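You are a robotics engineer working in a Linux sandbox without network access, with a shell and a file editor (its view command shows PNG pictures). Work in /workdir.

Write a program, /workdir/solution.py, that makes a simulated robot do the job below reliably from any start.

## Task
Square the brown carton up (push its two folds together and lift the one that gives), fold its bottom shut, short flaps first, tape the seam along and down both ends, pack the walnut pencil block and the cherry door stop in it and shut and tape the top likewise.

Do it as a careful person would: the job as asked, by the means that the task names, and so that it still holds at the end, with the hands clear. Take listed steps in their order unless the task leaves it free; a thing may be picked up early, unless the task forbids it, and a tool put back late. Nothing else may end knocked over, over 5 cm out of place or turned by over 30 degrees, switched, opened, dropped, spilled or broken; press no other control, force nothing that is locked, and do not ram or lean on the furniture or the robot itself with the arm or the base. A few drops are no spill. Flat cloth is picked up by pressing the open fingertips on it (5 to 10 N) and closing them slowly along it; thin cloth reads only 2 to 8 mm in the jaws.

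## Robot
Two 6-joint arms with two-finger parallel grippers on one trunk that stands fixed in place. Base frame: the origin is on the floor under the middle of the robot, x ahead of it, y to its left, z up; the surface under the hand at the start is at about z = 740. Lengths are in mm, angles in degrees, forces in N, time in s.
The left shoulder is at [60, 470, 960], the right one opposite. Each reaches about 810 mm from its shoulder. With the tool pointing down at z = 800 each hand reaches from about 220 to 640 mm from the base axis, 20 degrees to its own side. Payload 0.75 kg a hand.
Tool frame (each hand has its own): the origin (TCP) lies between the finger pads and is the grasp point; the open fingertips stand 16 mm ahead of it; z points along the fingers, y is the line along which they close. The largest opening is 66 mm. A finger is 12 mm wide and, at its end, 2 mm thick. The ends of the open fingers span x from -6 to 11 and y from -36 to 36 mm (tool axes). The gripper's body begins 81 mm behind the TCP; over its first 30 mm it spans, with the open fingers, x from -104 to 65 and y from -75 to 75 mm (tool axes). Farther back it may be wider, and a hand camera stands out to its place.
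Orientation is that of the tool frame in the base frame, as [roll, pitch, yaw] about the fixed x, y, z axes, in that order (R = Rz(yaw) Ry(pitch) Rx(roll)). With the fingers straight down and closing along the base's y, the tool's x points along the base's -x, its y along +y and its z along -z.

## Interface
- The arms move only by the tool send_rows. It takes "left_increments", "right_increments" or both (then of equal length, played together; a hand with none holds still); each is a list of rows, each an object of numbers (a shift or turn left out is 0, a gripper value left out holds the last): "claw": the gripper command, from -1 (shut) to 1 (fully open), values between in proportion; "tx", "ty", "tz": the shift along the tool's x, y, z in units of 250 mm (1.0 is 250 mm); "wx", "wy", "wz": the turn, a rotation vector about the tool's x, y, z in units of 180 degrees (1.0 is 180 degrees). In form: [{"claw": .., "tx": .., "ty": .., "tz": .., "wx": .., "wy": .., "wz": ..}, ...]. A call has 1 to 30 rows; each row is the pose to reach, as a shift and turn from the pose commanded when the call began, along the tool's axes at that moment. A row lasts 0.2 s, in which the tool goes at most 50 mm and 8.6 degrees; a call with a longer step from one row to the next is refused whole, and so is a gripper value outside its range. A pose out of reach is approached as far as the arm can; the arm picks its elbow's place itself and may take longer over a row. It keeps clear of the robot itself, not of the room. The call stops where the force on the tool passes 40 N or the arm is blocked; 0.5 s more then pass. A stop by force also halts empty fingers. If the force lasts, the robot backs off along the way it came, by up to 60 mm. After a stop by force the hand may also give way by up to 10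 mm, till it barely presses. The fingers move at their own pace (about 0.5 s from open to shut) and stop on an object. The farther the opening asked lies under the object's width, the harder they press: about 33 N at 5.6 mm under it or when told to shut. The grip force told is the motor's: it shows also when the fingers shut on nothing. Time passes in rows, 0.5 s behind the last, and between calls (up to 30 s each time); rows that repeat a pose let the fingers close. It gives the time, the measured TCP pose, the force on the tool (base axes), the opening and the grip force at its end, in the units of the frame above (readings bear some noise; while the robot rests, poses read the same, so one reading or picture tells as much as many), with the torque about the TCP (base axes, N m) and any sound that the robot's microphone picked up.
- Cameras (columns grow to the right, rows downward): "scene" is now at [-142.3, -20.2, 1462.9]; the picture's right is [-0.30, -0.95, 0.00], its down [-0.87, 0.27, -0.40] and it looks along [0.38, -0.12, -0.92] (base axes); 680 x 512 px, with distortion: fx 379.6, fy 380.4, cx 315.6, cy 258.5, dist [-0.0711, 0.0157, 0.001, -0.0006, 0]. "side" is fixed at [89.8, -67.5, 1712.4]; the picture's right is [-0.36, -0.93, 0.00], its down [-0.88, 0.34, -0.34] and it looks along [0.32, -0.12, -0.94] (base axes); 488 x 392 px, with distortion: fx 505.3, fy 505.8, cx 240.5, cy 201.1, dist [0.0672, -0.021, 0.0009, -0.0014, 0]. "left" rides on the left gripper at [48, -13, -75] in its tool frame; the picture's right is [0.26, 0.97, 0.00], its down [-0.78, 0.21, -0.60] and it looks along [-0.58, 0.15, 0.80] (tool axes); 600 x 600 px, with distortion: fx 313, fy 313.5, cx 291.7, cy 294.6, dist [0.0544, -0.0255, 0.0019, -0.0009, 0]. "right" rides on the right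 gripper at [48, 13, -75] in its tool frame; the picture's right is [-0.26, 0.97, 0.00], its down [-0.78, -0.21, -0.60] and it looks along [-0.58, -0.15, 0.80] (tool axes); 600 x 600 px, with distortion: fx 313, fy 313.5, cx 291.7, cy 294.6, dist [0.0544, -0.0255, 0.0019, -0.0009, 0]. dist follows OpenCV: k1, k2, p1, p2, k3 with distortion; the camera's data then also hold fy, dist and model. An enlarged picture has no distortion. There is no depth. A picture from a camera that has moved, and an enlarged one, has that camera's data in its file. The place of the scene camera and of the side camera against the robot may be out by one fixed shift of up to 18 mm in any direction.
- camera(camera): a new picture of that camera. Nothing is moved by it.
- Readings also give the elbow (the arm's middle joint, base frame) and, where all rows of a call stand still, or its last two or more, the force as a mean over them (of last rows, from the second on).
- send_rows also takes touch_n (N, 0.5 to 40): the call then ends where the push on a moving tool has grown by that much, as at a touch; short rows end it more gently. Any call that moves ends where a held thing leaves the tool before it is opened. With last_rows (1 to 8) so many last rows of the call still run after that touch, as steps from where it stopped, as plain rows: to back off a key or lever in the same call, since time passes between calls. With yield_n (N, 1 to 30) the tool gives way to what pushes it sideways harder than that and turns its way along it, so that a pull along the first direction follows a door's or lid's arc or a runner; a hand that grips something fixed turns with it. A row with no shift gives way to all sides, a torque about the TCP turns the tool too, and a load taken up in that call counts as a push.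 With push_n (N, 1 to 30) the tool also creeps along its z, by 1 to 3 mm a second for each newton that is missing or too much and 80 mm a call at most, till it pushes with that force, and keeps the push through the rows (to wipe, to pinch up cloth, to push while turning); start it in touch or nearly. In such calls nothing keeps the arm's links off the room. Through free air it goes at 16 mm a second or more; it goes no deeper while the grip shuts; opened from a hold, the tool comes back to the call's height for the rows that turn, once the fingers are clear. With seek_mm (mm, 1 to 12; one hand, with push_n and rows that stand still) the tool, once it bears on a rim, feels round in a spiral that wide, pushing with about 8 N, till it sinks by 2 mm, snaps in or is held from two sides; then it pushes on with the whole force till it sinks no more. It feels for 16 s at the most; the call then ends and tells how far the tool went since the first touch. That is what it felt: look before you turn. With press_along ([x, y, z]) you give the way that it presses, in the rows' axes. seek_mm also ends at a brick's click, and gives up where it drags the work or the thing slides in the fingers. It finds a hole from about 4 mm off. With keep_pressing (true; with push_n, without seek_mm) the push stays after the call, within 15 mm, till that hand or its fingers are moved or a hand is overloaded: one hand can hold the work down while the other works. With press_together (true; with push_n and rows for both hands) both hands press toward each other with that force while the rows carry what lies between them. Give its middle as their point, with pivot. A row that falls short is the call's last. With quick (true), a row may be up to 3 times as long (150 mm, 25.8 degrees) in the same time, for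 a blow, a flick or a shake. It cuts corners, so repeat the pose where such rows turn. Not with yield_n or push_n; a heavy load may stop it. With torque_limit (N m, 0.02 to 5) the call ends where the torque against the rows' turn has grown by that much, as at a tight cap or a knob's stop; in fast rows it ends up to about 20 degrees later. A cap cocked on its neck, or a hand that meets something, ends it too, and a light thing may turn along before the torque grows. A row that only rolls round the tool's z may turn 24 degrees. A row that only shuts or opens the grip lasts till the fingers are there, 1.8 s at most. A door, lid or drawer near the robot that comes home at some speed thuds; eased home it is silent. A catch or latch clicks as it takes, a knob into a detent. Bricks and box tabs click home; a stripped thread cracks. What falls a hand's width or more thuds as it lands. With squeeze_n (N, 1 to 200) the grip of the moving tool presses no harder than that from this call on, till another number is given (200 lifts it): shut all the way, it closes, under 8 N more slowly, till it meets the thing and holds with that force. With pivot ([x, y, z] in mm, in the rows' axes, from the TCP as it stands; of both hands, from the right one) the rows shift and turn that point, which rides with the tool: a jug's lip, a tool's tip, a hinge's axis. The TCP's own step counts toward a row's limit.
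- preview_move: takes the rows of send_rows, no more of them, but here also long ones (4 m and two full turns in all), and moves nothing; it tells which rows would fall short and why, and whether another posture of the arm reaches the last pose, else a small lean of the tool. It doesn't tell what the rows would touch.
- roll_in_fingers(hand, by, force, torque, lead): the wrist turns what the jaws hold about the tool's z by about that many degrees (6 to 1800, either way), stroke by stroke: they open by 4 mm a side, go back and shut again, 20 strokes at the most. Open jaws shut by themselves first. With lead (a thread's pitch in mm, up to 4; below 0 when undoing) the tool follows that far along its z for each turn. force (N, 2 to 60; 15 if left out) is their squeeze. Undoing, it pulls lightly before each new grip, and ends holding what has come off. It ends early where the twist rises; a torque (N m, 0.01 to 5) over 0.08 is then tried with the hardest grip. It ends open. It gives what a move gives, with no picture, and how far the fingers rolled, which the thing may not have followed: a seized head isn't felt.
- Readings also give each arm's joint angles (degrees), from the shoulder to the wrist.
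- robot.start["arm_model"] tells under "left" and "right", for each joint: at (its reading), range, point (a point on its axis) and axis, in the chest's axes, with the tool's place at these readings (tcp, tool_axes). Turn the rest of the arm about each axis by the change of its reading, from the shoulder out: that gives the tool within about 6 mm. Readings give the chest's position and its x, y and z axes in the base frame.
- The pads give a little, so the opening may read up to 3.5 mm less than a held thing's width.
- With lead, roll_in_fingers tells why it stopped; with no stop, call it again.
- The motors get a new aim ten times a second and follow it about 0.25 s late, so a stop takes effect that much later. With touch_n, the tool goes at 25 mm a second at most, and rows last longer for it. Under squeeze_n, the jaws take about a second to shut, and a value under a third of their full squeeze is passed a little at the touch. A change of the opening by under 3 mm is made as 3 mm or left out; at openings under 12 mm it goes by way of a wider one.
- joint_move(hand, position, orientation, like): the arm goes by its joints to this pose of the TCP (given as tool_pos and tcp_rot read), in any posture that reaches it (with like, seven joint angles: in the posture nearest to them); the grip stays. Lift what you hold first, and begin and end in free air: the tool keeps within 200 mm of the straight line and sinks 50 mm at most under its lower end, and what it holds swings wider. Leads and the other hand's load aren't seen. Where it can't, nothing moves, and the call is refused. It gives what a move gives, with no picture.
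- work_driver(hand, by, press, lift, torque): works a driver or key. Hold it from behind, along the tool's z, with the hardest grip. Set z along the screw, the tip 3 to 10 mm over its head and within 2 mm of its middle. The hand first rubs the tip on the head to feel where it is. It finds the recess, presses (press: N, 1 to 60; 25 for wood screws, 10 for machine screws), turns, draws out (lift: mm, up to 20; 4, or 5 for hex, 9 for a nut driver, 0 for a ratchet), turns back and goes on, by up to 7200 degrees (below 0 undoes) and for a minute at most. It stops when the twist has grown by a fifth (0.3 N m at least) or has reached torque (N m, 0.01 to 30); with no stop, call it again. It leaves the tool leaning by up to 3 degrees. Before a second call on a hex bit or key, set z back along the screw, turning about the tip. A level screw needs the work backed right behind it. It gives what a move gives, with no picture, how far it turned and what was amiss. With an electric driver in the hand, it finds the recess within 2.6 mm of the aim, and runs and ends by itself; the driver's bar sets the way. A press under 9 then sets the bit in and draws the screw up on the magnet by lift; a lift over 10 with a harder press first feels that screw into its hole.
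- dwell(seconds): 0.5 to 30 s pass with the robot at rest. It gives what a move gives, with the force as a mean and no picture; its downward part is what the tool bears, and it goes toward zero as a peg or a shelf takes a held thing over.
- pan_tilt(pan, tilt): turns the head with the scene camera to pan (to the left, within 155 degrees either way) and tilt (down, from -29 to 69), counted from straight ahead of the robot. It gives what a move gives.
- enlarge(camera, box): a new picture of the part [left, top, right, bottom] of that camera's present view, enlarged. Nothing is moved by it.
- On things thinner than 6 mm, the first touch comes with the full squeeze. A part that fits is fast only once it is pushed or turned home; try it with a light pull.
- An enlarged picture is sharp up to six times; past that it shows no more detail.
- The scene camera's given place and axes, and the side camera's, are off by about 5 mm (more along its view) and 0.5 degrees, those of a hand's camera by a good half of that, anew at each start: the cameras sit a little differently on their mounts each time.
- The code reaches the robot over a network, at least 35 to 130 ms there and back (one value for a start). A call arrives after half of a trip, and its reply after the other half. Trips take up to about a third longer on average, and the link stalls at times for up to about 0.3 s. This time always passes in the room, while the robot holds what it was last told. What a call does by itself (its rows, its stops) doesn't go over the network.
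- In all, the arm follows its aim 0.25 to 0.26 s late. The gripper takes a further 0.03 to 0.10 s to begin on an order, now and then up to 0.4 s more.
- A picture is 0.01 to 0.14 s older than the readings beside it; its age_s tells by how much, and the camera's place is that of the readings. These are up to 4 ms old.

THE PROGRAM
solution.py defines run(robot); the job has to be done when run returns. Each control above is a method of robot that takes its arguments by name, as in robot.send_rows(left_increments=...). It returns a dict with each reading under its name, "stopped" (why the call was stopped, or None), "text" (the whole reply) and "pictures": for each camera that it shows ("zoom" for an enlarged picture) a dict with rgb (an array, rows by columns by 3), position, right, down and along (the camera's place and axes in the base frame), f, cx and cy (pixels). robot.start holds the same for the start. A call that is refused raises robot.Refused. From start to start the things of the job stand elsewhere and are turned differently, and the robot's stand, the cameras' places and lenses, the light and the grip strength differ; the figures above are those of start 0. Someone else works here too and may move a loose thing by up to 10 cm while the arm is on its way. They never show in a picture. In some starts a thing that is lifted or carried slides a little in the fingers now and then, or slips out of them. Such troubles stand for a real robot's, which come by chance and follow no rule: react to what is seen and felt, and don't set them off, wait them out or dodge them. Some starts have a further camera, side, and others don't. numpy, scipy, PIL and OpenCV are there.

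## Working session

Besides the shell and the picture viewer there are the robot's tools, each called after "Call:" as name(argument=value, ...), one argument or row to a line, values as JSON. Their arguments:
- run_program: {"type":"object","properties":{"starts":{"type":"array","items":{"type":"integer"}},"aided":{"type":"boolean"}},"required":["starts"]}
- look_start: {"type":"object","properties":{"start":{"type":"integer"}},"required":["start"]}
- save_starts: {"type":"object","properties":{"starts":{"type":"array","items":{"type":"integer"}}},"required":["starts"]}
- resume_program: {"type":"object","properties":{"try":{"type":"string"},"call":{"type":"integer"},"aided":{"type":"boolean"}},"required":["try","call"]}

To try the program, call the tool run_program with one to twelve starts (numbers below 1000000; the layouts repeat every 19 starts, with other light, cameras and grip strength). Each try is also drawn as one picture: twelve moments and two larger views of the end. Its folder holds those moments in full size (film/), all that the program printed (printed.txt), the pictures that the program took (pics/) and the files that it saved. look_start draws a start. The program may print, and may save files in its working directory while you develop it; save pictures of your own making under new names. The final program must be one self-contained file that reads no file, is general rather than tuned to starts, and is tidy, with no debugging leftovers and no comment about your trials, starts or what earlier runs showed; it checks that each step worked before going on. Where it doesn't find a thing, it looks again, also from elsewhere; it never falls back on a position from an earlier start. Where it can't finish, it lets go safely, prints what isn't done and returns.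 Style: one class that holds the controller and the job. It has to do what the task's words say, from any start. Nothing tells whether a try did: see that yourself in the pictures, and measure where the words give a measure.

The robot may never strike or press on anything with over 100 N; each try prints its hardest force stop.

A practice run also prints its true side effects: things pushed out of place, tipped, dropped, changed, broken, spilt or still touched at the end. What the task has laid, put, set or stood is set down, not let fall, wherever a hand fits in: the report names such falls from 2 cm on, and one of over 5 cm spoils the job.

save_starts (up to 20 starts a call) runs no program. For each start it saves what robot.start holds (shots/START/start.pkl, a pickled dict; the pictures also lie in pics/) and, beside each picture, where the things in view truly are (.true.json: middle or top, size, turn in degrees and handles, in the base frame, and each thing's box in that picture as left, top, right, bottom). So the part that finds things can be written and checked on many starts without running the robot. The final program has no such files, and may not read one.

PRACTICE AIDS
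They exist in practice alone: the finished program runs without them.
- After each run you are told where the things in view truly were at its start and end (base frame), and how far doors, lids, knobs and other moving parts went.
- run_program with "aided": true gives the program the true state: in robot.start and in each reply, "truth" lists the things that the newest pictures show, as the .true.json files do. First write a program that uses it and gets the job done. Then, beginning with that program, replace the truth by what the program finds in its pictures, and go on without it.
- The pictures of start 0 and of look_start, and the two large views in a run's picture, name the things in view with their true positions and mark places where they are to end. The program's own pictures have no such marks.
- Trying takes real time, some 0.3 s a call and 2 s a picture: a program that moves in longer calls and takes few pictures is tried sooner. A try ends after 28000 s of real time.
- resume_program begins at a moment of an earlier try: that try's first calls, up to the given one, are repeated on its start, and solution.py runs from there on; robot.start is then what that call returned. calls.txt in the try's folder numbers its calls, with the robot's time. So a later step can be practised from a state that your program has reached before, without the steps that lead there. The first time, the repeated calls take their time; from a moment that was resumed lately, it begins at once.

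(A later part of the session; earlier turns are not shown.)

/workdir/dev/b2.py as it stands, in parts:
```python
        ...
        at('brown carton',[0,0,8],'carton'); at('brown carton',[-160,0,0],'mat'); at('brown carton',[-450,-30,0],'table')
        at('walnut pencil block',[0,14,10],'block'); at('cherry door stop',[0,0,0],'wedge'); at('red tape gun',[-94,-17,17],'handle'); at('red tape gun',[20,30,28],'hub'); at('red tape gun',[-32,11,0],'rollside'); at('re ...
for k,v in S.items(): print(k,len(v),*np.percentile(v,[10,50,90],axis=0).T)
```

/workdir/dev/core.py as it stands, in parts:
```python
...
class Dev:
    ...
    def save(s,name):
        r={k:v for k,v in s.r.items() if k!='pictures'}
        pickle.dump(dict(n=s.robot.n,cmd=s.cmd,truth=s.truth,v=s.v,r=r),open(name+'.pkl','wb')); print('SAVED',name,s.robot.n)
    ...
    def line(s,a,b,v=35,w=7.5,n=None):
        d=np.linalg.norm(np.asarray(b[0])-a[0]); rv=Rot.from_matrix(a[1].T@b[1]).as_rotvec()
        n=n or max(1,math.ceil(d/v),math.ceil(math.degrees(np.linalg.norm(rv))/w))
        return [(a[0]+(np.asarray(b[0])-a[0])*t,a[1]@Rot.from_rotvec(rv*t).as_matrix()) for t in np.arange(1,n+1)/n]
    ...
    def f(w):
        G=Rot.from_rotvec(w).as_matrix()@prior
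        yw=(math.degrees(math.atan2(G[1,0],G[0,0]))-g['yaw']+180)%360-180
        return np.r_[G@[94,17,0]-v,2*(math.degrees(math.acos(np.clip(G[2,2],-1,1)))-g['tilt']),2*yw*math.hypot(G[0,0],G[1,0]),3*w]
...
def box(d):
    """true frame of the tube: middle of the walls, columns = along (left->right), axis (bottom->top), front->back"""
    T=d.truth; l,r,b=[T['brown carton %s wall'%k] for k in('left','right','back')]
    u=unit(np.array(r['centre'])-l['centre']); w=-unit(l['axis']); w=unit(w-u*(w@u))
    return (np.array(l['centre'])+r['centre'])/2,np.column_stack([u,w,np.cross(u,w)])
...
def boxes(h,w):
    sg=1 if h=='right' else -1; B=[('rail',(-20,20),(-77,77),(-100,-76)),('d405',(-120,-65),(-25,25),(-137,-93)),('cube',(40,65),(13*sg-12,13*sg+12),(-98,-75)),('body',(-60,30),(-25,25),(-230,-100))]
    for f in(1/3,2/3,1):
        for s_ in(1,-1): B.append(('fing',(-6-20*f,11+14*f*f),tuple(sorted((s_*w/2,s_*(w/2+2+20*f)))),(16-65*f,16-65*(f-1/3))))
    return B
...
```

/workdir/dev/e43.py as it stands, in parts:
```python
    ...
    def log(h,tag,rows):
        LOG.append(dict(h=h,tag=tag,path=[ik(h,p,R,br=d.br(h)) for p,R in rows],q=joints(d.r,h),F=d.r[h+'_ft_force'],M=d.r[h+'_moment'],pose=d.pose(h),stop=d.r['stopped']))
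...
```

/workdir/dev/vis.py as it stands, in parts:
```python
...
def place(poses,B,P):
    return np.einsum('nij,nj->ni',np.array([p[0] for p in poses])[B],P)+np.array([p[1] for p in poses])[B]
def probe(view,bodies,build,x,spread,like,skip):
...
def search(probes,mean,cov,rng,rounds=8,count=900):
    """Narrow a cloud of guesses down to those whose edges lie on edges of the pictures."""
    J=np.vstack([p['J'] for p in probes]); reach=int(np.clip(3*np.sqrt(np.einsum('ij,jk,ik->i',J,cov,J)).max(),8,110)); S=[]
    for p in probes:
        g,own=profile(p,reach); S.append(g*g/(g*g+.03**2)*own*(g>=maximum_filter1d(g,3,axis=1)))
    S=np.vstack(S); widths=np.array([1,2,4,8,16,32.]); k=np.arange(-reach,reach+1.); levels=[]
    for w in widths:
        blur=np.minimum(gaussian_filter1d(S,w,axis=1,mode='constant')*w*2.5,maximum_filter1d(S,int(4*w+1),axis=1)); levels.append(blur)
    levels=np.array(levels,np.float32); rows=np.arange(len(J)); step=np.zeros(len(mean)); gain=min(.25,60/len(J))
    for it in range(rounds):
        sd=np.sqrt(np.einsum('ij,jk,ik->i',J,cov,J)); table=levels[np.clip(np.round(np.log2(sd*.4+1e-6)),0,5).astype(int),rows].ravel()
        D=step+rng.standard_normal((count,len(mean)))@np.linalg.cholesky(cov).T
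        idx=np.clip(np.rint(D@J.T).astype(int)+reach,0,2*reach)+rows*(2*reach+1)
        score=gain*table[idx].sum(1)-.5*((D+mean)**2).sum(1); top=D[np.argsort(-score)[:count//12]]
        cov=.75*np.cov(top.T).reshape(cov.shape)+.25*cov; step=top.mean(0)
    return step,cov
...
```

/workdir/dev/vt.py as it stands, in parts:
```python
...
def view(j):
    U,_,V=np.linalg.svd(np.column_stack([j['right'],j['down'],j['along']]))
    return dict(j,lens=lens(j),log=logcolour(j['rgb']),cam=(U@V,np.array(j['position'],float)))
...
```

View /tmp/m.png

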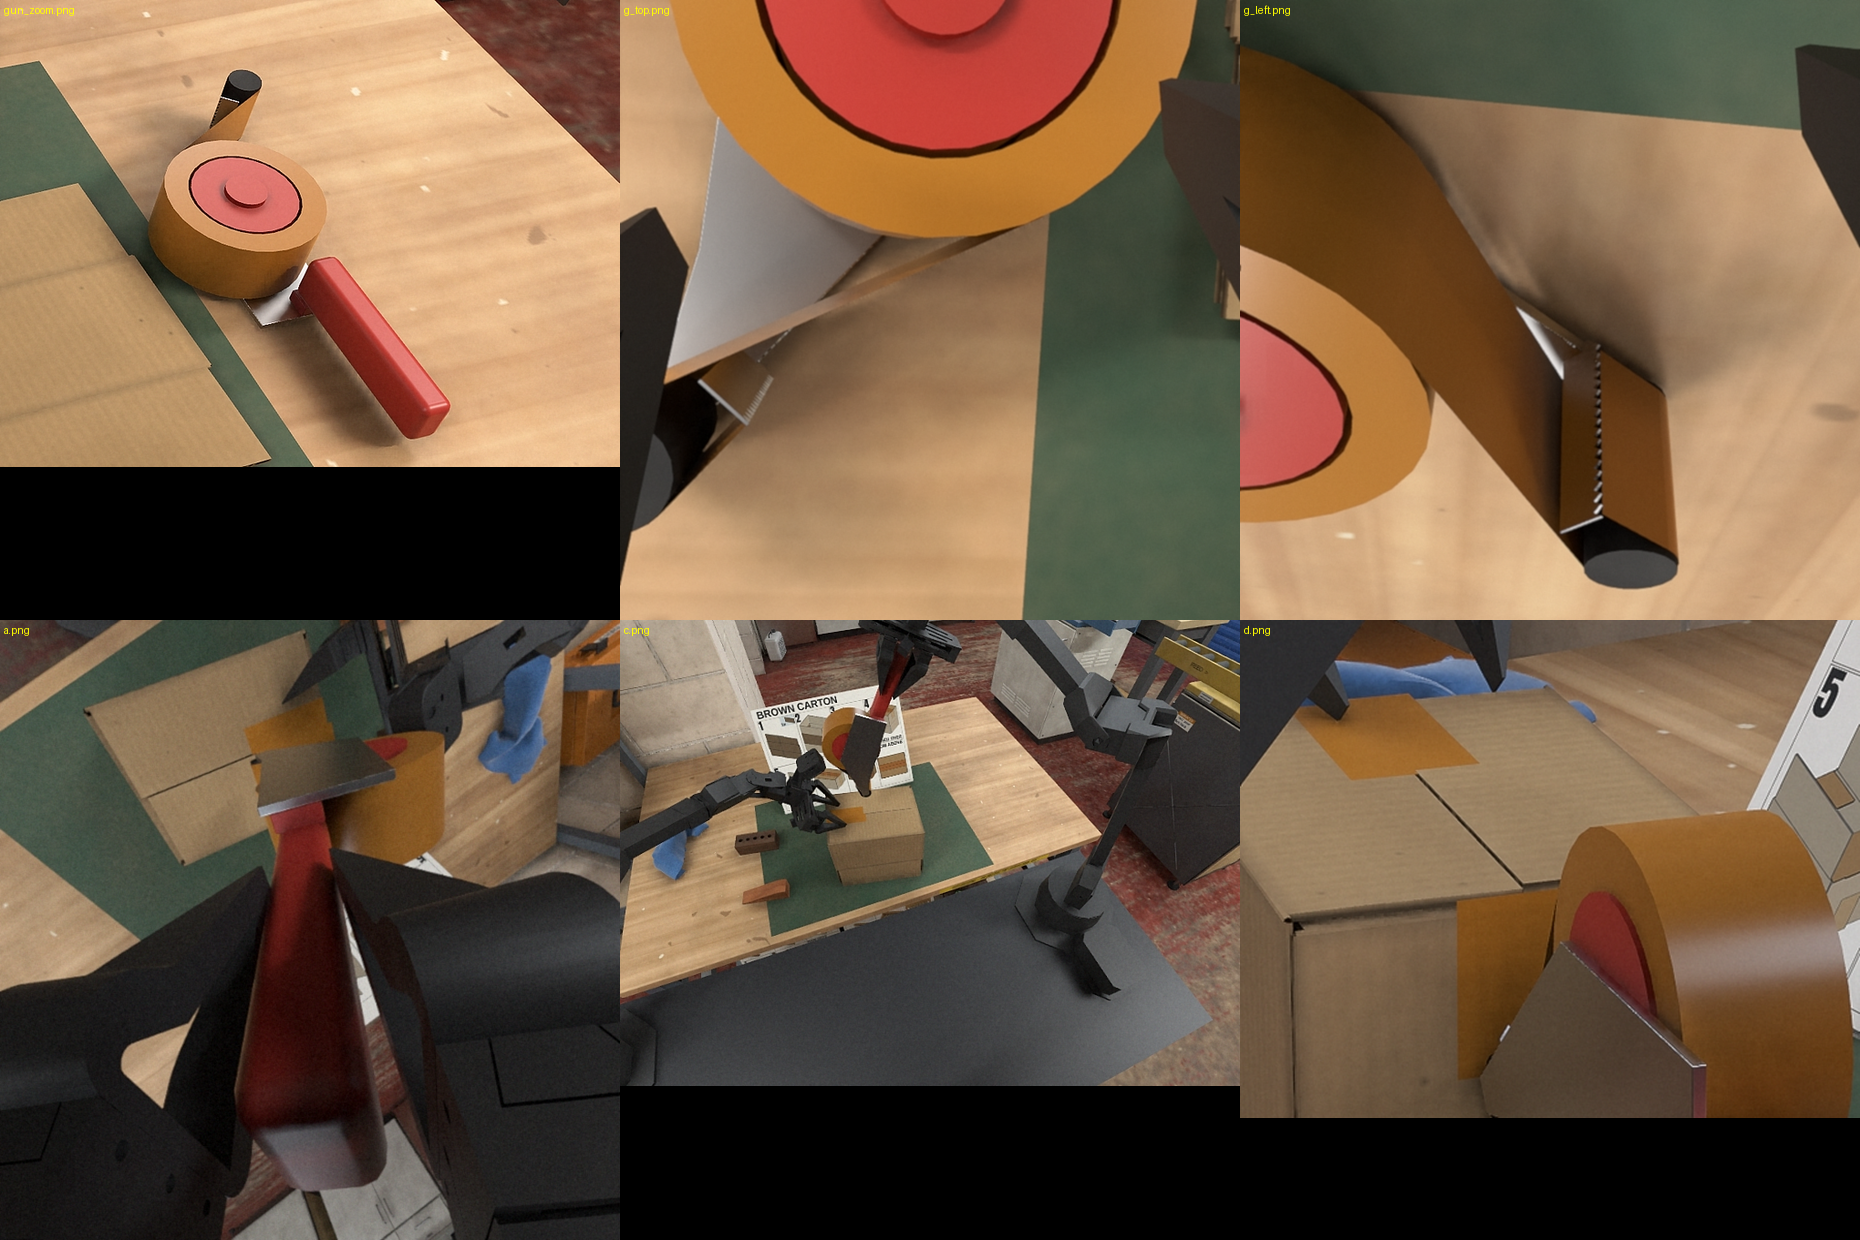

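```bash
mkdir -p /workdir/src; cd /workdir/src; cat > p1.py <<'E'
"""Set up a flat carton, tape its bottom, pack two wooden things, then shut and tape its top.

Lengths are in mm and angles in degrees. A pose is a pair (position, rotation matrix) in the base frame.
The arms' readings are off by some degrees, so the arms and cameras are first calibrated on the flat
carton. From then on every step is planned from shape models that are fitted to the pictures.
"""
import itertools
import math

import cv2
import numpy as np
from scipy.ndimage import gaussian_filter1d, maximum_filter1d
from scipy.spatial import ConvexHull
from scipy.spatial.transform import Rotation

# ---------------------------------------------------------------- geometry

AHEAD, LEFT, UP = np.eye(3)
LEVEL = np.array([1., 1., 0.])
TABLE = 740.


def sin(angle):
    return math.sin(math.radians(angle))


def cos(angle):
    return math.cos(math.radians(angle))


def wrap(angle, period=360):
    return (angle + period / 2) % period - period / 2


def norm(v):
    return np.linalg.norm(v, axis=-1)


def unit(v):
    return np.asarray(v, float) / norm(v)


def ramp(value, zero, one):
    return np.clip((value - zero) / (one - zero), 0, 1)


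def spin(vector):
    """The rotation matrix of a rotation vector."""
    return cv2.Rodrigues(np.radians(np.asarray(vector, float)))[0]


def turn_of(R):
    """The rotation vector of a rotation matrix."""
    return np.degrees(Rotation.from_matrix(R).as_rotvec())


def heading(v):
    return math.degrees(math.atan2(v[1], v[0]))


def toward(bearing):
    return np.array([cos(bearing), sin(bearing), 0.])


def frame(z, x):
    """The axes with this z, and with x as near to the given one as can be."""
    z = unit(z)
    x = unit(x - z * (x @ z))
    return np.column_stack([x, np.cross(z, x), z])


def pointing(bearing, dip, roll=0):
    """Tool axes with the fingers toward a bearing and below the level; at roll 0 the jaws are level."""
    ahead = toward(bearing)
    return frame(cos(dip) * ahead - sin(dip) * UP, -sin(dip) * ahead - cos(dip) * UP) @ spin(roll * UP)


def compose(a, b):
    return a[0] + a[1] @ b[0], a[1] @ b[1]


def invert(pose):
    return -pose[1].T @ pose[0], pose[1].T


def shifted(pose, offset):
    return pose[0] + offset, pose[1]


def swung(pose, centre, turn):
    """The pose after a turn (a rotation vector) about a point."""
    R = spin(turn)
    return centre + R @ (pose[0] - centre), R @ pose[1]


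def between(a, b, t):
    return a[0] + t * (b[0] - a[0]), a[1] @ spin(t * turn_of(a[1].T @ b[1]))


def block(x, y, z):
    """An axis-parallel box from its spans, as (middle, axes, half sizes)."""
    spans = np.array([x, y, z], float)
    return spans.mean(1), np.eye(3), np.abs(spans[:, 1] - spans[:, 0]) / 2


def placed(pose, boxes):
    return [compose(pose, box) + (box[2],) for box in boxes]


def skin(boxes, step=18):
    """Points on the faces of boxes."""
    points = []
    for middle, R, half in boxes:
        grid = np.stack(np.meshgrid(*[np.linspace(-1, 1, int(2 * h / step) + 2) for h in half]), -1).reshape(-1, 3)
        points.append(middle + (grid[np.abs(grid).max(1) == 1] * half) @ R.T)
    return np.vstack(points)


def distance(points, boxes):
    """The least distance from points to boxes; below zero where a point is inside one."""
    least = 999.
    for middle, R, half in boxes:
        out = np.abs((points - middle) @ R) - half
        least = min(least, (norm(np.maximum(out, 0)) + np.minimum(out.max(-1), 0)).min())
    return least


# ---------------------------------------------------------------- the robot's build

HANDS = ('left', 'right')
SHOULDER = {'left': np.array([60., 470., 960.]), 'right': np.array([60., -470., 960.])}
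JOINT_SIGNS = {'left': np.array([-1., 1, 1, -1, 1, -1]), 'right': np.ones(6)}
JOINT_RANGE = np.array([[-175., -104, 2, -175, 4, -175], [175., 70, 178, 175, 126, 175]])
JOINT_STIFFNESS = np.array([95., 400, 200, 40, 90, 25])  # N m per radian
JOINT_LAG = np.array([[.12, 1.2, .35, .25, .25, .2], [-.12, -.3, -.7, -.25, -.25, -.2]])  # after moves down, up
UPPER_ARM, FOREARM, WRIST = np.array([60., 0., 300.]), 300., 200.
FLANGE = np.array([[0., 0, 1], [0, 1, 0], [-1, 0, 0]])
FULL_OPENING = 66.
BASE_PLATE = block((-300, 185), (-800, 800), (780, 833))


def forward(hand, joints):
    """The tool's pose, and a point on each joint's axis with the axis."""
    q = joints * JOINT_SIGNS[hand]
    waist = spin(q[0] * UP)
    elbow = SHOULDER[hand] + waist @ spin(q[1] * LEFT) @ UPPER_ARM
    forearm = waist @ spin((q[1] + q[2] - 90) * LEFT)
    wrist = elbow + FOREARM * forearm[:, 0]
    rolled = forearm @ spin(q[3] * AHEAD)
    palm = rolled @ spin(q[4] * LEFT) @ spin(q[5] * AHEAD)
    points = np.array([SHOULDER[hand], SHOULDER[hand], elbow, wrist, wrist, wrist])
    axes = np.array([UP, waist[:, 1], waist[:, 1], forearm[:, 0], rolled[:, 1], palm[:, 0]])
    return (wrist + WRIST * palm[:, 0], palm @ FLANGE), points, axes * JOINT_SIGNS[hand][:, None]


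def inverse(hand, pose):
    """The joint angles for a tool pose, elbow up and wrist bent forward; None if it is too far."""
    x, y, z = pose[0] - WRIST * pose[1][:, 2] - SHOULDER[hand]
    out, upper = math.hypot(x, y), norm(UPPER_ARM)
    span = math.hypot(out, z)
    if not 80 < span < upper + FOREARM - .5:
        return None
    lean = math.atan2(out, z) - math.acos((upper ** 2 + span ** 2 - FOREARM ** 2) / (2 * upper * span))
    shoulder = lean - math.atan2(UPPER_ARM[0], UPPER_ARM[2])
    elbow = (math.atan2(out - upper * math.sin(lean), z - upper * math.cos(lean)) - shoulder + 1) % math.tau - 1
    arm = np.degrees([math.atan2(y, x), shoulder, elbow])
    M = (spin(arm[0] * UP) @ spin((arm[1] + arm[2] - 90) * LEFT)).T @ pose[1] @ FLANGE.T
    wrist = np.degrees([math.atan2(M[1, 0], -M[2, 0]), math.acos(np.clip(M[0, 0], -1, 1)), math.atan2(M[0, 1], M[0, 2])])
    return np.r_[arm, wrist] * JOINT_SIGNS[hand]


def leeway(joints):
    """How far the joints are from the ends of their ranges; below zero beyond them."""
    return -99. if joints is None else min((joints - JOINT_RANGE[0]).min(), (JOINT_RANGE[1] - joints).min())


def hand_boxes(hand, opening):
    """The gripper in tool axes: fingers, slide, the two cameras and the wrist."""
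    side = 1 if hand == 'right' else -1
    fingers = [block((-6 - 20 * f, 11 + 14 * f * f), (s * opening / 2, s * (opening / 2 + 2 + 20 * f)),
                     (16 - 65 * f, 16 - 65 * f + 22)) for f in (1 / 3, 2 / 3, 1) for s in (1, -1)]
    links = block((-20, 20), (-opening / 2 - 30, opening / 2 + 30), (-76, -49))
    return fingers + [links, block((-20, 20), (-77, 77), (-100, -76)), block((-120, -65), (-25, 25), (-137, -93)),
                      block((40, 65), (side, 25 * side), (-98, -75)), block((-60, 30), (-25, 25), (-150, -100)),
                      block((-35, 30), (-28, 28), (-225, -150))]


def limb_boxes(points, axes):
    """The upper arm and the forearm."""
    return [((a + b) / 2, frame(b - a, axes[1]), np.array([30, 30, norm(b - a) / 2 + 15]))
            for a, b in ((points[1], points[2]), (points[2], points[3]))]


def tip_at(point, R, across=2.5, sideways=0.):
    """The tool pose that has the fingertips at a point; across picks a place on their width, -6 to 11."""
    return point - R @ [across, sideways, 16], R


E
cat > p2.py <<'E'
# ---------------------------------------------------------------- shapes of the things


def brown(c):
    return ramp(c[..., 1], .03, .09) * ramp(c[..., 2], .1, .2) * ramp(c[..., 0], 3.3, 3.7)


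def walnut(c):
    return ramp(c[..., 1], .1, .18) * ramp(c[..., 2], .05, .12) * ramp(c[..., 2], .55, .45) * ramp(c[..., 0], 4.75, 4.45)


def cherry(c):
    return ramp(c[..., 1], .27, .36) * ramp(c[..., 2], .18, .26) * ramp(c[..., 2], .65, .55) * ramp(c[..., 0], 3.7, 4.1)


def red(c):
    return ramp(c[..., 1] - c[..., 2], .15, .3) * ramp(c[..., 1], .25, .4)


def amber(c):
    return ramp(c[..., 1], .15, .25) * ramp(c[..., 2], .25, .45)


def black(c):
    return ramp(c[..., 0], 4.8, 4.4)


def white(c):
    return ramp(np.abs(c[..., 1]) + np.abs(c[..., 2]), .3, .2) * ramp(c[..., 0], 4.5, 4.8)


def green(c):
    return ramp(c[..., 1], -.03, -.09) * ramp(c[..., 2], .05, .12)


def solid(corners, colour, creases=False, step=9.):
    """A convex body: its face planes, and points strewn along its edges with the two faces that meet there."""
    corners = np.array(corners, float)
    planes = np.unique(ConvexHull(corners).equations.round(5) + 0., axis=0)
    on = np.abs(corners @ planes[:, :3].T + planes[:, 3]) < .02
    points, tangents, faces = [], [], []
    for (a, on_a), (b, on_b) in itertools.combinations(zip(corners, on), 2):
        pair, length = np.flatnonzero(on_a & on_b), norm(b - a)
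        if len(pair) == 2 and length > 4.5:
            count = max(1, int(length / step))
            points += [a + (b - a) * (k + .5) / count for k in range(count)]
            tangents += [(b - a) / length] * count
            faces += [pair] * count
    sharp = planes[faces][:, :, :3].prod(1).sum(1) < .8
    return dict(corners=corners, planes=planes, points=np.array(points), tangents=np.array(tangents),
                faces=np.array(faces), crease=sharp & creases, colour=colour, box=block(*zip(corners.min(0), corners.max(0))))


def cuboid(x, y, z):
    return list(itertools.product(x, y, z))


def cylinder(x, y, radius, heights, sides=24):
    return [(x + radius * cos(a), y + radius * sin(a), z) for a in np.arange(sides) * 360 / sides for z in heights]


LONG, SHORT, CARD, FLAP = 105., 75., 3.4, 75.5  # half sizes inside the carton, card thickness, flap length
HINGE = (50.8, 47.2)  # the long and the short flaps' hinges, from the carton's middle
FLAT = 2.  # the angle at the flat carton's folds
ROLLER, ROLLER_RADIUS = np.array([142., -51., 0.]), 11.5  # in the gun's axes: x to its nose, z up as it lies
SHAPES = {
    'carton': [solid(cuboid((-a, a), (-b, b), (-CARD / 2, CARD / 2)), brown)
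               for a, b in [(LONG, HINGE[0])] * 2 + [(SHORT, HINGE[1])] * 2]
    + [solid(cuboid((-a, a), (0, FLAP), (-CARD / 2, CARD / 2)), brown) for a in [103.5, 103.5, 71.5, 71.5] * 2],
    'pencil block': [solid(cuboid((-55, 55), (-22, 22), (-19, 19)), walnut, True, 6)],
    'door stop': [solid([(x, y, z) for x, z in ((-60, -17), (-60, 17), (-45, 17), (60, -13), (60, -17)) for y in (-19, 19)],
                        cherry, True, 6)],
    'tape gun': [solid(cuboid((-153, -35), (-27.5, -6.5), (-16.5, 16.5)), red, False, 6),
                 solid(cylinder(20, 11, 52, (-25, 25)), amber, True),
                 solid(cylinder(20, 11, 35, (-26, 26)), red),
                 solid(cylinder(*ROLLER[:2], ROLLER_RADIUS, (-25, 25), 12), black)],
    'leaflet': [solid([(x, y + d, z) for x in (-210, 210) for y, z in ((-96, -132), (96, 132)) for d in (0, 2)], white, False, 20)],
    'mat': [solid(cuboid((-295, 295), (-225, 225), (-.5, 0)), green, False, 25)],
}
RESTING_HEIGHT = {'carton': CARD, 'pencil block': 19., 'door stop': 17., 'tape gun': 29., 'leaflet': 132., 'mat': 0.}


def lying(name, x, y, yaw):
    """A thing as it lies on the table at the start. The carton's bends are its folds' angle and its eight flaps'."""
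    bends = np.r_[FLAT, np.zeros(8)] if name == 'carton' else np.zeros(0)
    return dict(name=name, pose=(np.array([x, y, TABLE + RESTING_HEIGHT[name]]), spin(yaw * UP)), bends=bends)


def varied(thing, change):
    """A thing after a shift, a turn and a change of its bends."""
    position, R = thing['pose']
    return dict(thing, pose=(position + change[:3], spin(change[3:6]) @ R), bends=thing['bends'] + change[6:])


def part_poses(thing):
    """The poses of a thing's bodies. The carton's own pose is its front wall's, with x along it and y from bottom
    to top; its bodies are the front, back, left and right wall, then their bottom flaps, then their top flaps."""
    if thing['name'] != 'carton':
        return [thing['pose']] * len(SHAPES[thing['name']])
    origin, R = thing['pose']
    along, up, inward = R.T
    s, c = sin(thing['bends'][0]), cos(thing['bends'][0])
    side, normal = c * along + s * inward, c * inward - s * along
    poses = [(origin + SHORT * side + offset + n * CARD / 2, np.array([R @ [m[2], 0, -m[0]], up, n]).T)
             for offset, n in ((-SHORT * side, -inward), (SHORT * side, inward), (-LONG * along, normal), (LONG * along, -normal))
             for m in [n @ R]]
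    for k, angle in enumerate(thing['bends'][1:]):
        (middle, wall), end, s, c = poses[k % 4], 1 if k > 3 else -1, sin(angle), cos(angle)
        poses.append((middle + end * HINGE[k % 4 > 1] * up, wall @ [[end, 0, 0], [0, end * c, end * s], [0, -s, c]]))
    return poses


def middle_of(thing):
    return np.mean([pose[0] for pose in part_poses(thing)[:4]], axis=0)


def boxes_of(thing):
    """The room that a thing takes up."""
    if thing['name'] == 'leaflet':
        return placed(thing['pose'], [(np.zeros(3), spin(54 * AHEAD), np.array([210., 164., 4.]))])
    return [placed(pose, [body['box']])[0] for pose, body in zip(part_poses(thing), SHAPES[thing['name']])]


def corners_of(thing):
    return [body['corners'] @ R.T + p for (p, R), body in zip(part_poses(thing), SHAPES[thing['name']])]


# ---------------------------------------------------------------- fitting shapes to pictures


def log_colours(rgb):
    """Brightness, red over green and green over blue, as logarithms: the ratios hardly change with the light."""
    g = np.log(cv2.GaussianBlur(rgb.astype(np.float32), (0, 0), .8) + 6)
    return np.dstack([g.mean(2), g[..., 0] - g[..., 1], g[..., 1] - g[..., 2]])


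def project(lens, camera, points):
    """Pixel places of points; the camera is a pose whose axes are right, down and along the view."""
    fx, fy, cx, cy, k1, k2, p1, p2 = lens
    Q = (points - camera[0]) @ camera[1]
    depth = np.maximum(Q[..., 2], 1.)
    x, y = Q[..., 0] / depth, Q[..., 1] / depth
    r = np.minimum(x * x + y * y, 2.2)
    k = 1 + k1 * r + k2 * r * r
    return np.stack([fx * (x * k + 2 * p1 * x * y + p2 * (r + 2 * x * x)) + cx,
                     fy * (y * k + p1 * (r + 2 * y * y) + 2 * p2 * x * y) + cy], -1)


def sample(image, pixels, border=cv2.BORDER_REPLICATE):
    pixels = pixels.astype(np.float32)
    return cv2.remap(image, pixels[..., 0], pixels[..., 1], cv2.INTER_LINEAR, borderMode=border)


def hidden(points, eye, normals, offsets):
    """Which points a convex body, given by its face planes, hides from the eye."""
    out, slope = points @ normals.T + offsets, (eye - points) @ normals.T
    slope[np.abs(slope) < 1e-9] = 1e-9
    at = -out / slope
    return np.maximum(np.where(slope < 0, at, 0).max(1), 2 / norm(eye - points)) < np.where(slope > 0, at, 1).min(1)


def shadowed(points, eye, boxes):
    """Which points lie behind any of the boxes."""
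    behind = np.zeros(len(points), bool)
    for middle, R, half in boxes:
        if distance(eye[None], [(middle, R, half)]) > 0:
            normals = np.vstack([R.T, -R.T])
            behind |= hidden(points, eye, normals, -normals @ middle - np.tile(half, 2))
    return behind


def in_place(poses, bodies, points):
    positions, axes = (np.array(v)[bodies] for v in zip(*poses))
    return np.einsum('nij,nj->ni', axes, points) + positions


def outline(thing, eye, screens):
    """The points of a thing's edges that show from the eye: their bodies, and places and tangents in those."""
    shape, poses, found = SHAPES[thing['name']], part_poses(thing), []
    for k, (body, (p, R)) in enumerate(zip(shape, poses)):
        facing = (body['planes'] @ np.r_[R.T @ (eye - p), 1] > 0)[body['faces']]
        keep = (facing[:, 0] != facing[:, 1]) | (facing[:, 0] & body['crease'])
        if thing['name'] == 'carton':  # a crease that is hardly bent doesn't show
            straight, y = np.abs(thing['bends'][1:]) < 15, body['points'][:, 1]
            keep &= ~((np.abs(y) > HINGE[k > 1] - .1) & straight[k + 4 * (y > 0)] if k < 4 else (y < .1) & straight[k - 4])
        found.append((np.full(keep.sum(), k), body['points'][keep], body['tangents'][keep]))
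    bodies, points, tangents = (np.concatenate(v) for v in zip(*found))
    places = in_place(poses, bodies, points)
    seen = ~shadowed(places, eye, screens)
    for k, (body, (p, R)) in enumerate(zip(shape, poses)):
        normals = body['planes'][:, :3] @ R.T
        seen &= (bodies == k) | ~hidden(places, eye, normals, body['planes'][:, 3] - normals @ p + .2 * (len(shape) < 12) - .2)
    return bodies[seen], points[seen], tangents[seen]


def probe(view, model, x, spread):
    """Where a picture should show edges, their outward normals, and how they move with each unknown."""
    thing, camera = model(x, view)
    shape, poses, lens = SHAPES[thing['name']], part_poses(thing), view['lens']
    bodies, points, tangents = outline(thing, camera[0], view['screens'])
    places = in_place(poses, bodies, points)
    pixels, depth = project(lens, camera, places), (places - camera[0]) @ camera[1][:, 2]
    along, scale = project(lens, camera, in_place(poses, bodies, points + tangents)) - pixels, lens[0] / np.maximum(depth, 1)
    ok = ((pixels > 3) & (pixels < np.array(view['log'].shape[1::-1]) - 4)).all(1) & (depth > 25) & (norm(along) > .25 * scale)
    if ok.sum() < 4:
        return None
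    bodies, points, pixels, along = bodies[ok], points[ok], pixels[ok], along[ok] / norm(along[ok])[:, None]
    middles = np.array([body['corners'].mean(0) for body in shape])[bodies]
    inward = project(lens, camera, in_place(poses, bodies, points + .05 * (middles - points))) - pixels
    normals = along @ [[0, 1], [-1, 0]]
    normals *= np.where((inward * normals).sum(1) > 0, -1, 1)[:, None]
    slopes = []
    for column in spread.T:
        other, moved = model(x + .02 * column, view)
        slopes.append(((project(lens, moved, in_place(part_poses(other), bodies, points)) - pixels) * normals).sum(1) / .02)
    return dict(log=view['log'], pixels=pixels, normals=normals, along=along, slopes=np.array(slopes).T, scale=scale[ok],
                colours=np.array([body['colour'] for body in shape])[bodies])


def edge_profile(p, reach):
    """Contrast along each probe's normal, and how well the colour on its inner side suits the body."""
    across = p['pixels'][:, None] + p['normals'][:, None] * np.arange(-reach - 4, reach + 5.)[:, None]
    strip = sum(sample(p['log'], across + k * p['along'][:, None]) for k in (-4, -2, 0, 2, 4)) / 5
    contrast = norm((strip[:, 5:-3] - strip[:, 3:-5]) * [.5, 1.2, .7])
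    inner, suits = (strip[:, :-8] + strip[:, 1:-7]) / 2, np.zeros_like(contrast)
    for colour in set(p['colours']):
        suits[p['colours'] == colour] = colour(inner[p['colours'] == colour])
    strength = contrast ** 2 / (contrast ** 2 + .03 ** 2) * suits * (contrast >= maximum_filter1d(contrast, 3, axis=1))
    return contrast, strength


def narrow(probes, mean, cov, rng, rounds=8, count=900):
    """Narrow a cloud of guesses down to those whose edges lie on edges of the pictures."""
    root = np.linalg.cholesky(cov)
    slopes = np.vstack([p['slopes'] for p in probes]) @ root
    sizes, modes = np.linalg.eigh(slopes.T @ slopes / len(slopes))
    felt = sizes >= min(.05, sizes[-1])
    slopes, basis, rest = slopes @ modes[:, felt], root @ modes[:, felt], root @ modes[:, ~felt]
    reach = int(np.clip(3 * norm(slopes).max(), 8, 110))
    strength = np.vstack([edge_profile(p, reach)[1] for p in probes])
    blurred = np.array([np.minimum(gaussian_filter1d(strength, w, axis=1, mode='constant') * w * 2.5,
                                   maximum_filter1d(strength, 4 * w + 1, axis=1)) for w in (1, 2, 4, 8, 16, 32)], np.float32)
    rows, centre, cloud = np.arange(len(slopes)), np.zeros(felt.sum()), np.eye(felt.sum())
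    for _ in range(rounds):
        root = np.linalg.cholesky(cloud)
        table = blurred[np.clip(np.round(np.log2(.4 * norm(slopes @ root) + 1e-6)), 0, 5).astype(int), rows].ravel()
        guesses = centre + rng.standard_normal((count, len(centre))) @ root.T
        index = np.clip(np.rint(guesses @ slopes.T).astype(int) + reach, 0, 2 * reach) + rows * (2 * reach + 1)
        score = min(.25, 60 / len(rows)) * table[index].sum(1) - .5 * ((guesses @ basis.T + mean) ** 2).sum(1)
        best = guesses[np.argsort(-score)[:count // 12]]
        centre, cloud = best.mean(0), .75 * np.cov(best.T).reshape(cloud.shape) + .25 * cloud
    return basis @ centre, 3 * basis @ cloud @ basis.T + rest @ rest.T + .004 * np.eye(len(mean))


def polish(probes, mean, width):
    """One least-squares step onto the nearest edges. Also gives the covariance and how well each point hit."""
    reach, found = int(3 * width + 2), []
    for p in probes:
        contrast, strength = edge_profile(p, reach)
        a, b, c = contrast[:, :-2], contrast[:, 1:-1], contrast[:, 2:]
        at = np.arange(1 - reach, reach) + np.clip(.5 * (a - c) / np.minimum(a - 2 * b + c, -1e-6), -.5, .5)
        merit = strength[:, 1:-1] * np.exp(-.5 * (at / (width * np.maximum(1, p['scale'] / 1.5))[:, None]) ** 2)
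        best = np.arange(len(merit)), merit.argmax(1)
        found.append((at[best], merit[best], np.hypot(.7, .9 * p['scale'])))
    offsets, hits, noise = (np.concatenate(v) for v in zip(*found))
    slopes, weights = np.vstack([p['slopes'] for p in probes]), hits * (hits > .1) / noise ** 2 / 4
    cov = np.linalg.inv(slopes.T @ (slopes * weights[:, None]) + np.eye(len(mean)))
    return cov @ (slopes.T @ (weights * offsets) - mean), cov, hits


def fit(views, model, start, spread, sweeps=2):
    """Fit unknowns to pictures. model(x, view) gives a thing and the camera; the prior is start + spread @ noise.
    The result's match is the share of the expected edge points that were found."""
    spread = spread[:, spread.any(0)]
    rng, z, cov = np.random.default_rng(0), np.zeros(spread.shape[1]), np.eye(spread.shape[1])
    for width in [0] * sweeps + [2.5, 1.8, 1.5, 1.5]:
        probes = [p for p in (probe(view, model, start + spread @ z, spread) for view in views) if p]
        if not probes:
            return dict(x=start, cov=spread @ spread.T, match=0., hits=0.)
        if width:
            step, cov, hits = polish(probes, z, width)
        else:
            step, cov = narrow(probes, z, cov, rng)
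        z = z + step
    return dict(x=start + spread @ z, cov=spread @ cov @ spread.T, match=hits.sum() / max(len(hits), 25), hits=hits.sum())


def likely_places(view, camera, thing, reach, turns, count=5, cell=4.):
    """Copies of a thing, shifted over the table and turned, whose silhouette has its colours and stands out."""
    middle, eye, pad = middle_of(thing), camera[0], 380
    cells = np.array([np.arange(-r - pad, r + pad + 1, cell) for r in reach], object)
    grid = np.stack(np.meshgrid(*cells, [0], indexing='ij'), -1)[:, :, 0].astype(float) + middle
    picture = sample(view['log'], project(view['lens'], camera, grid), cv2.BORDER_CONSTANT)
    shape, size, found = SHAPES[thing['name']], int(2 * pad / cell) + 1, []
    maps = {colour: colour(picture).astype(np.float32) for colour in {body['colour'] for body in shape}}
    for turn in turns:
        guess, masks = dict(thing, pose=swung(thing['pose'], middle, turn * UP)), np.zeros((size, size), np.uint8)
        for k, corners in enumerate(corners_of(guess)):
            flat = eye + (corners - eye) * ((middle[2] - eye[2]) / (corners[:, 2:] - eye[2]))
            cv2.fillConvexPoly(masks, cv2.convexHull(np.rint((flat - middle + pad)[:, 1::-1] / cell).astype(np.int32)), k + 1)
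        ring = (cv2.dilate(masks, np.ones((11, 11))) > 0) & (cv2.dilate(masks, np.ones((3, 3))) == 0)
        score = 0
        for colour, image in maps.items():
            inside = np.isin(masks, [k + 1 for k, body in enumerate(shape) if body['colour'] is colour])
            kernel = inside / (masks > 0).sum() - ring / ring.sum() * inside.sum() / (masks > 0).sum()
            score = score + cv2.matchTemplate(image, kernel.astype(np.float32), cv2.TM_CCORR)
        for i, j in np.argwhere(score == cv2.dilate(score, np.ones((15, 15)))):
            found.append((score[i, j], turn, np.array([i * cell - reach[0], j * cell - reach[1], 0])))
    chosen = []
    for score, turn, shift in sorted(found, key=lambda f: -f[0])[:200]:
        if all(norm(shift - s) > 25 or abs(wrap(turn - t)) > 25 for t, s in chosen):
            chosen.append((turn, shift))
    return [dict(thing, pose=shifted(swung(thing['pose'], middle, turn * UP), shift)) for turn, shift in chosen[:count]]


E
cat > ../dev/nt.py <<'E'
import sys,time,json,pickle,glob,os
from PIL import Image
exec(open('/workdir/src/p1.py').read()); exec(open('/workdir/src/p2.py').read())
np.set_printoptions(precision=1,suppress=True,linewidth=200)
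def arm_screens(r):
    out=[BASE_PLATE]
    for h in HANDS:
        pose,pts,ax=forward(h,np.array(r[h+'_joint angles'])[[0,1,3,4,5,6]]); out+=placed(pose,hand_boxes(h,r[h+'_gripper_width']))+limb_boxes(pts,ax)
    return out
def mkview(j,screens=()):
    U,_,V=np.linalg.svd(np.column_stack([j['right'],j['down'],j['along']]))
    return dict(rgb=j['rgb'],lens=(j['f'],j.get('fy',j['f']),j['cx'],j['cy'],*np.array(j.get('dist',np.zeros(5)))[:4]),log=log_colours(j['rgb']),cam=(np.array(j['position'],float),U@V),screens=list(screens))
def load(f):
    j=json.load(open(f+'.json')); j['rgb']=np.array(Image.open(f+'.png').convert('RGB')); v=mkview(j); v['j']=j; return v
def draw(v,things,cam=None,scale=1,im=None):
    im=cv2.resize(v['rgb'],None,fx=scale,fy=scale,interpolation=cv2.INTER_CUBIC) if im is None else im
    for th in things:
        p=probe(v,lambda x,_:(th,cam or v['cam']),np.zeros(1),np.ones((1,1)))
        if not p: continue
        for uv,t,h in zip(p['pixels'],p['along'],polish([p],np.zeros(1),1.5)[2]):
            a,b=[tuple(((uv+s*t+.5)*scale*16-8).astype(int).tolist()) for s in(-2,2)]; cv2.line(im,a,b,(0,255,255) if h>.3 else (255,0,255),1,cv2.LINE_AA,4)
    return im
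def sheet(ims,cols,w,name='/tmp/m.png'):
    ims=[cv2.resize(i,(w,int(w*i.shape[0]/i.shape[1])),interpolation=cv2.INTER_AREA) for i in ims]; h=max(i.shape[0] for i in ims); S=np.zeros((h*-(-len(ims)//cols),w*cols,3),np.uint8)
    for k,i in enumerate(ims): S[k//cols*h:k//cols*h+i.shape[0],k%cols*w:k%cols*w+w]=i
    Image.fromarray(S).save(name)
TRUE={'carton':'brown carton','pencil block':'walnut pencil block','door stop':'cherry door stop','tape gun':'red tape gun','leaflet':'carton leaflet'}
def refine(views,th,sd,sweeps=2):
    r=fit(views,lambda x,v:(varied(th,x),v['cam']),np.zeros(6+len(th['bends'])),np.diag(np.r_[sd,np.zeros(6+len(th['bends'])-len(sd))]),sweeps); r['thing']=varied(th,r['x']); return r
E
cd ../dev; cat > b3.py <<'E'
exec(open('/workdir/dev/nt.py').read())
WHERE={'carton':((400,-150,-90),(200,330),range(-60,61,6)),'pencil block':((430,130,0),(230,330),range(0,180,12)),'door stop':((430,130,0),(230,330),range(0,360,12)),'tape gun':((430,-530,0),(200,260),range(-60,61,8)),'leaflet':((720,-150,-90),(160,260),range(-30,31,6)),'mat':((480,-150,-90),(160,260),range(-8,9,4))}
ims=[]; LAY={}
for n in range(19):
    r=pickle.load(open(f'/workdir/shots/{n}/start.pkl','rb')); v=mkview(r['pictures']['scene'],arm_screens(r)); T={}
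    for c in('scene','side','left','right'): T.update({t['name']:t for t in json.load(open(f'/workdir/shots/{n}/pics/000_{c}.true.json'))['things']})
    out=[]; th=[]; t0=time.time()
    for name,(at,reach,turns) in WHERE.items():
        R=[refine([v],g,[8,8,3,.3,.3,5]) for g in likely_places(v,v['cam'],lying(name,*at),reach,turns,4)]; k=int(np.argmax([x['match'] for x in R])); b=R[k]['thing']; th.append(b); t=T.get(TRUE.get(name))
        out.append('%d %.2f/%.2f '%(k,R[k]['match'],sorted(x['match'] for x in R)[-2])+(str(np.r_[(b['pose'][0]-t['centre'])[:2],wrap(heading(b['pose'][1][:,0])-t['yaw'],180 if 'block' in name else 360)].round().astype(int)) if t else '@'+str(np.r_[b['pose'][0][:2],heading(b['pose'][1][:,0])].round().astype(int))))
    print(n,round(time.time()-t0,1),' | '.join(out))
    if n in(0,1,9,16): ims.append(draw(v,th,scale=2)[:760])
sheet(ims,2,960)
E
python3 b3.py
```

```text
0 2.0 0 0.90/0.15 [ 9 -8  0] | 0 0.89/0.40 [  8 -10   0] | 1 0.90/0.64 [  8 -11   0] | 0 0.56/0.38 [22 -7 -3] | 1 0.17/0.11 [-45   4 -19] | 2 0.41/0.39 @[ 420 -286  -90]
1 2.0 0 0.83/0.44 [-4 12  0] | 0 0.90/0.60 [ 4 10 -1] | 0 0.90/0.66 [ 1 10  0] | 0 0.60/0.32 [ 9  5 -1] | 0 0.59/0.37 [-31  11  -3] | 0 0.40/0.21 @[ 491 -268  -90]
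2 2.0 0 0.88/0.38 [-5 14  0] | 0 0.87/0.44 [ 0 16  0] | 1 0.77/0.57 [-4 13  1] | 0 0.62/0.39 [12  5  0] | 1 0.61/0.20 @[676 -51 -81] | 0 0.51/0.17 @[442 -65 -90]
3 2.0 0 0.88/0.28 [9 3 0] | 0 0.60/0.35 [11  3 -1] | 1 0.83/0.59 [11  2  0] | 0 0.47/0.43 [24  6 -4] | 0 0.53/0.23 [-25  13   0] | 0 0.72/0.55 @[ 456 -175  -90]
4 2.1 0 0.90/0.41 [-2 -2  0] | 0 0.86/0.67 [-2 -3  1] | 1 0.90/0.77 [-4 -4  0] | 0 0.56/0.47 [18 -4 -2] | 0 0.60/0.59 [-39   0   0] | 0 0.43/0.20 @[ 441 -230  -90]
5 2.0 0 0.88/0.14 @[340 -39 -66] | 0 0.71/0.47 [ -5 -14  -1] | 0 0.89/0.66 [ -5 -12   0] | 0 0.44/0.27 @[ 449 -518    5] | 0 0.21/0.15 [  5 150  -1] | 0 0.71/0.61 @[ 437 -141  -90]
6 2.1 0 0.85/0.55 [10 -8  0] | 0 0.81/0.66 [11 -9 -1] | 0 0.91/0.66 [ 11 -10   0] | 0 0.54/0.36 [ 28 -14  -2] | 0 0.62/0.30 @[ 735 -267  -93] | 0 0.49/0.20 @[ 499 -286  -90]
7 2.0 0 0.88/0.27 [-2 16  0] | 0 0.85/0.35 [ 4 15  0] | 1 0.81/0.69 [ 1 16 -1] | 0 0.47/0.30 @[ 433 -483    5] | 0 0.67/0.50 [-2 16 -1] | 2 0.44/0.43 @[ 416 -114  -91]
8 2.0 0 0.89/0.39 [ 4 -2  0] | 0 0.76/0.40 [ 2 -4 -1] | 0 0.82/0.57 [ 4 -4  0] | 0 0.48/0.32 @[ 476 -512   -4] | 2 0.30/0.25 @[ 708 -279  -85] | 0 0.73/0.37 @[ 495 -182  -90]
9 1.7 0 0.88/0.72 [ 1 -6  0] | 0 0.89/0.50 [ 5 -4  0] | 0 0.91/0.63 [ 4 -5  0] | 1 0.49/0.19 @[ 566 -433   19] | 0 0.66/0.24 @[787 -81 -89] | 0 0.68/0.27 @[541 -85 -90]
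10 2.0 0 0.89/0.14 [10 -1  1] | 0 0.72/0.38 [10 -1  0] | 0 0.86/0.59 [10 -2  1] | 0 0.52/0.26 [30 -3 -1] | 0 0.54/0.30 [-21   6   0] | 0 0.46/0.40 @[ 456 -182  -90]
11 2.0 2 0.83/0.82 [  7 -10   1] | 0 0.68/0.43 [ 8 -9  1] | 0 0.84/0.60 [  7 -14   0] | 0 0.50/0.45 @[ 486 -474    0] | 3 0.67/0.29 @[724 -91 -81] | 0 0.53/0.45 @[500 -89 -90]
12 2.1 0 0.89/0.43 [ 12 -12   0] | 0 0.86/0.54 [ 11 -13   1] | 0 0.76/0.51 [ 11 -15  -1] | 0 0.52/0.40 [ 32 -12  -1] | 1 0.47/0.47 @[ 730 -220  -83] | 0 0.43/0.27 @[ 504 -194  -90]
13 2.0 0 0.89/0.88 [-1 12  0] | 0 0.83/0.82 [ 0 12  1] | 0 0.81/0.50 [ 0 10  1] | 0 0.59/0.00 [18  9 -1] | 2 0.36/0.26 [-45  42   4] | 0 0.67/0.33 @[491 -19 -90]
14 1.9 0 0.88/0.38 [-5  7  0] | 0 0.90/0.44 [-4  7  1] | 0 0.91/0.64 [-6  9  1] | 0 0.60/0.34 [12  4  0] | 1 0.38/0.32 [-25   5   8] | 1 0.31/0.30 @[ 416 -123  -90]
15 1.9 0 0.87/0.41 [-14  11   0] | 0 0.71/0.44 [-20   8   1] | 0 0.73/0.58 [-18   7   1] | 0 0.54/0.27 [ 1 12 -2] | 1 0.60/0.53 [-62  41   0] | 0 0.84/0.67 @[ 476 -118  -90]
16 1.8 0 0.85/0.43 @[ 504 -338  -92] | 0 0.78/0.61 [-13  -1   0] | 1 0.82/0.58 [-14  -1  -1] | 0 0.56/0.46 @[ 475 -672    3] | 0 0.63/0.34 @[ 762 -302  -95] | 0 0.57/0.29 @[ 524 -279  -90]
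17 2.3 0 0.88/0.40 [-3  3  0] | 0 0.85/0.43 [-7  1  0] | 1 0.78/0.66 [-7 -2  0] | 0 0.51/0.36 [5 4 0] | 0 0.62/0.18 [-44   2   0] | 0 0.67/0.36 @[ 487 -127  -90]
18 2.1 0 0.90/0.14 [-3  7 -1] | 0 0.69/0.46 [ 4  8 -2] | 1 0.78/0.67 [-2  6 -1] | 0 0.43/0.29 [11  1 -3] | 2 0.66/0.33 [ 1  4 -1] | 0 0.36/0.25 @[ 440 -223  -90]
```

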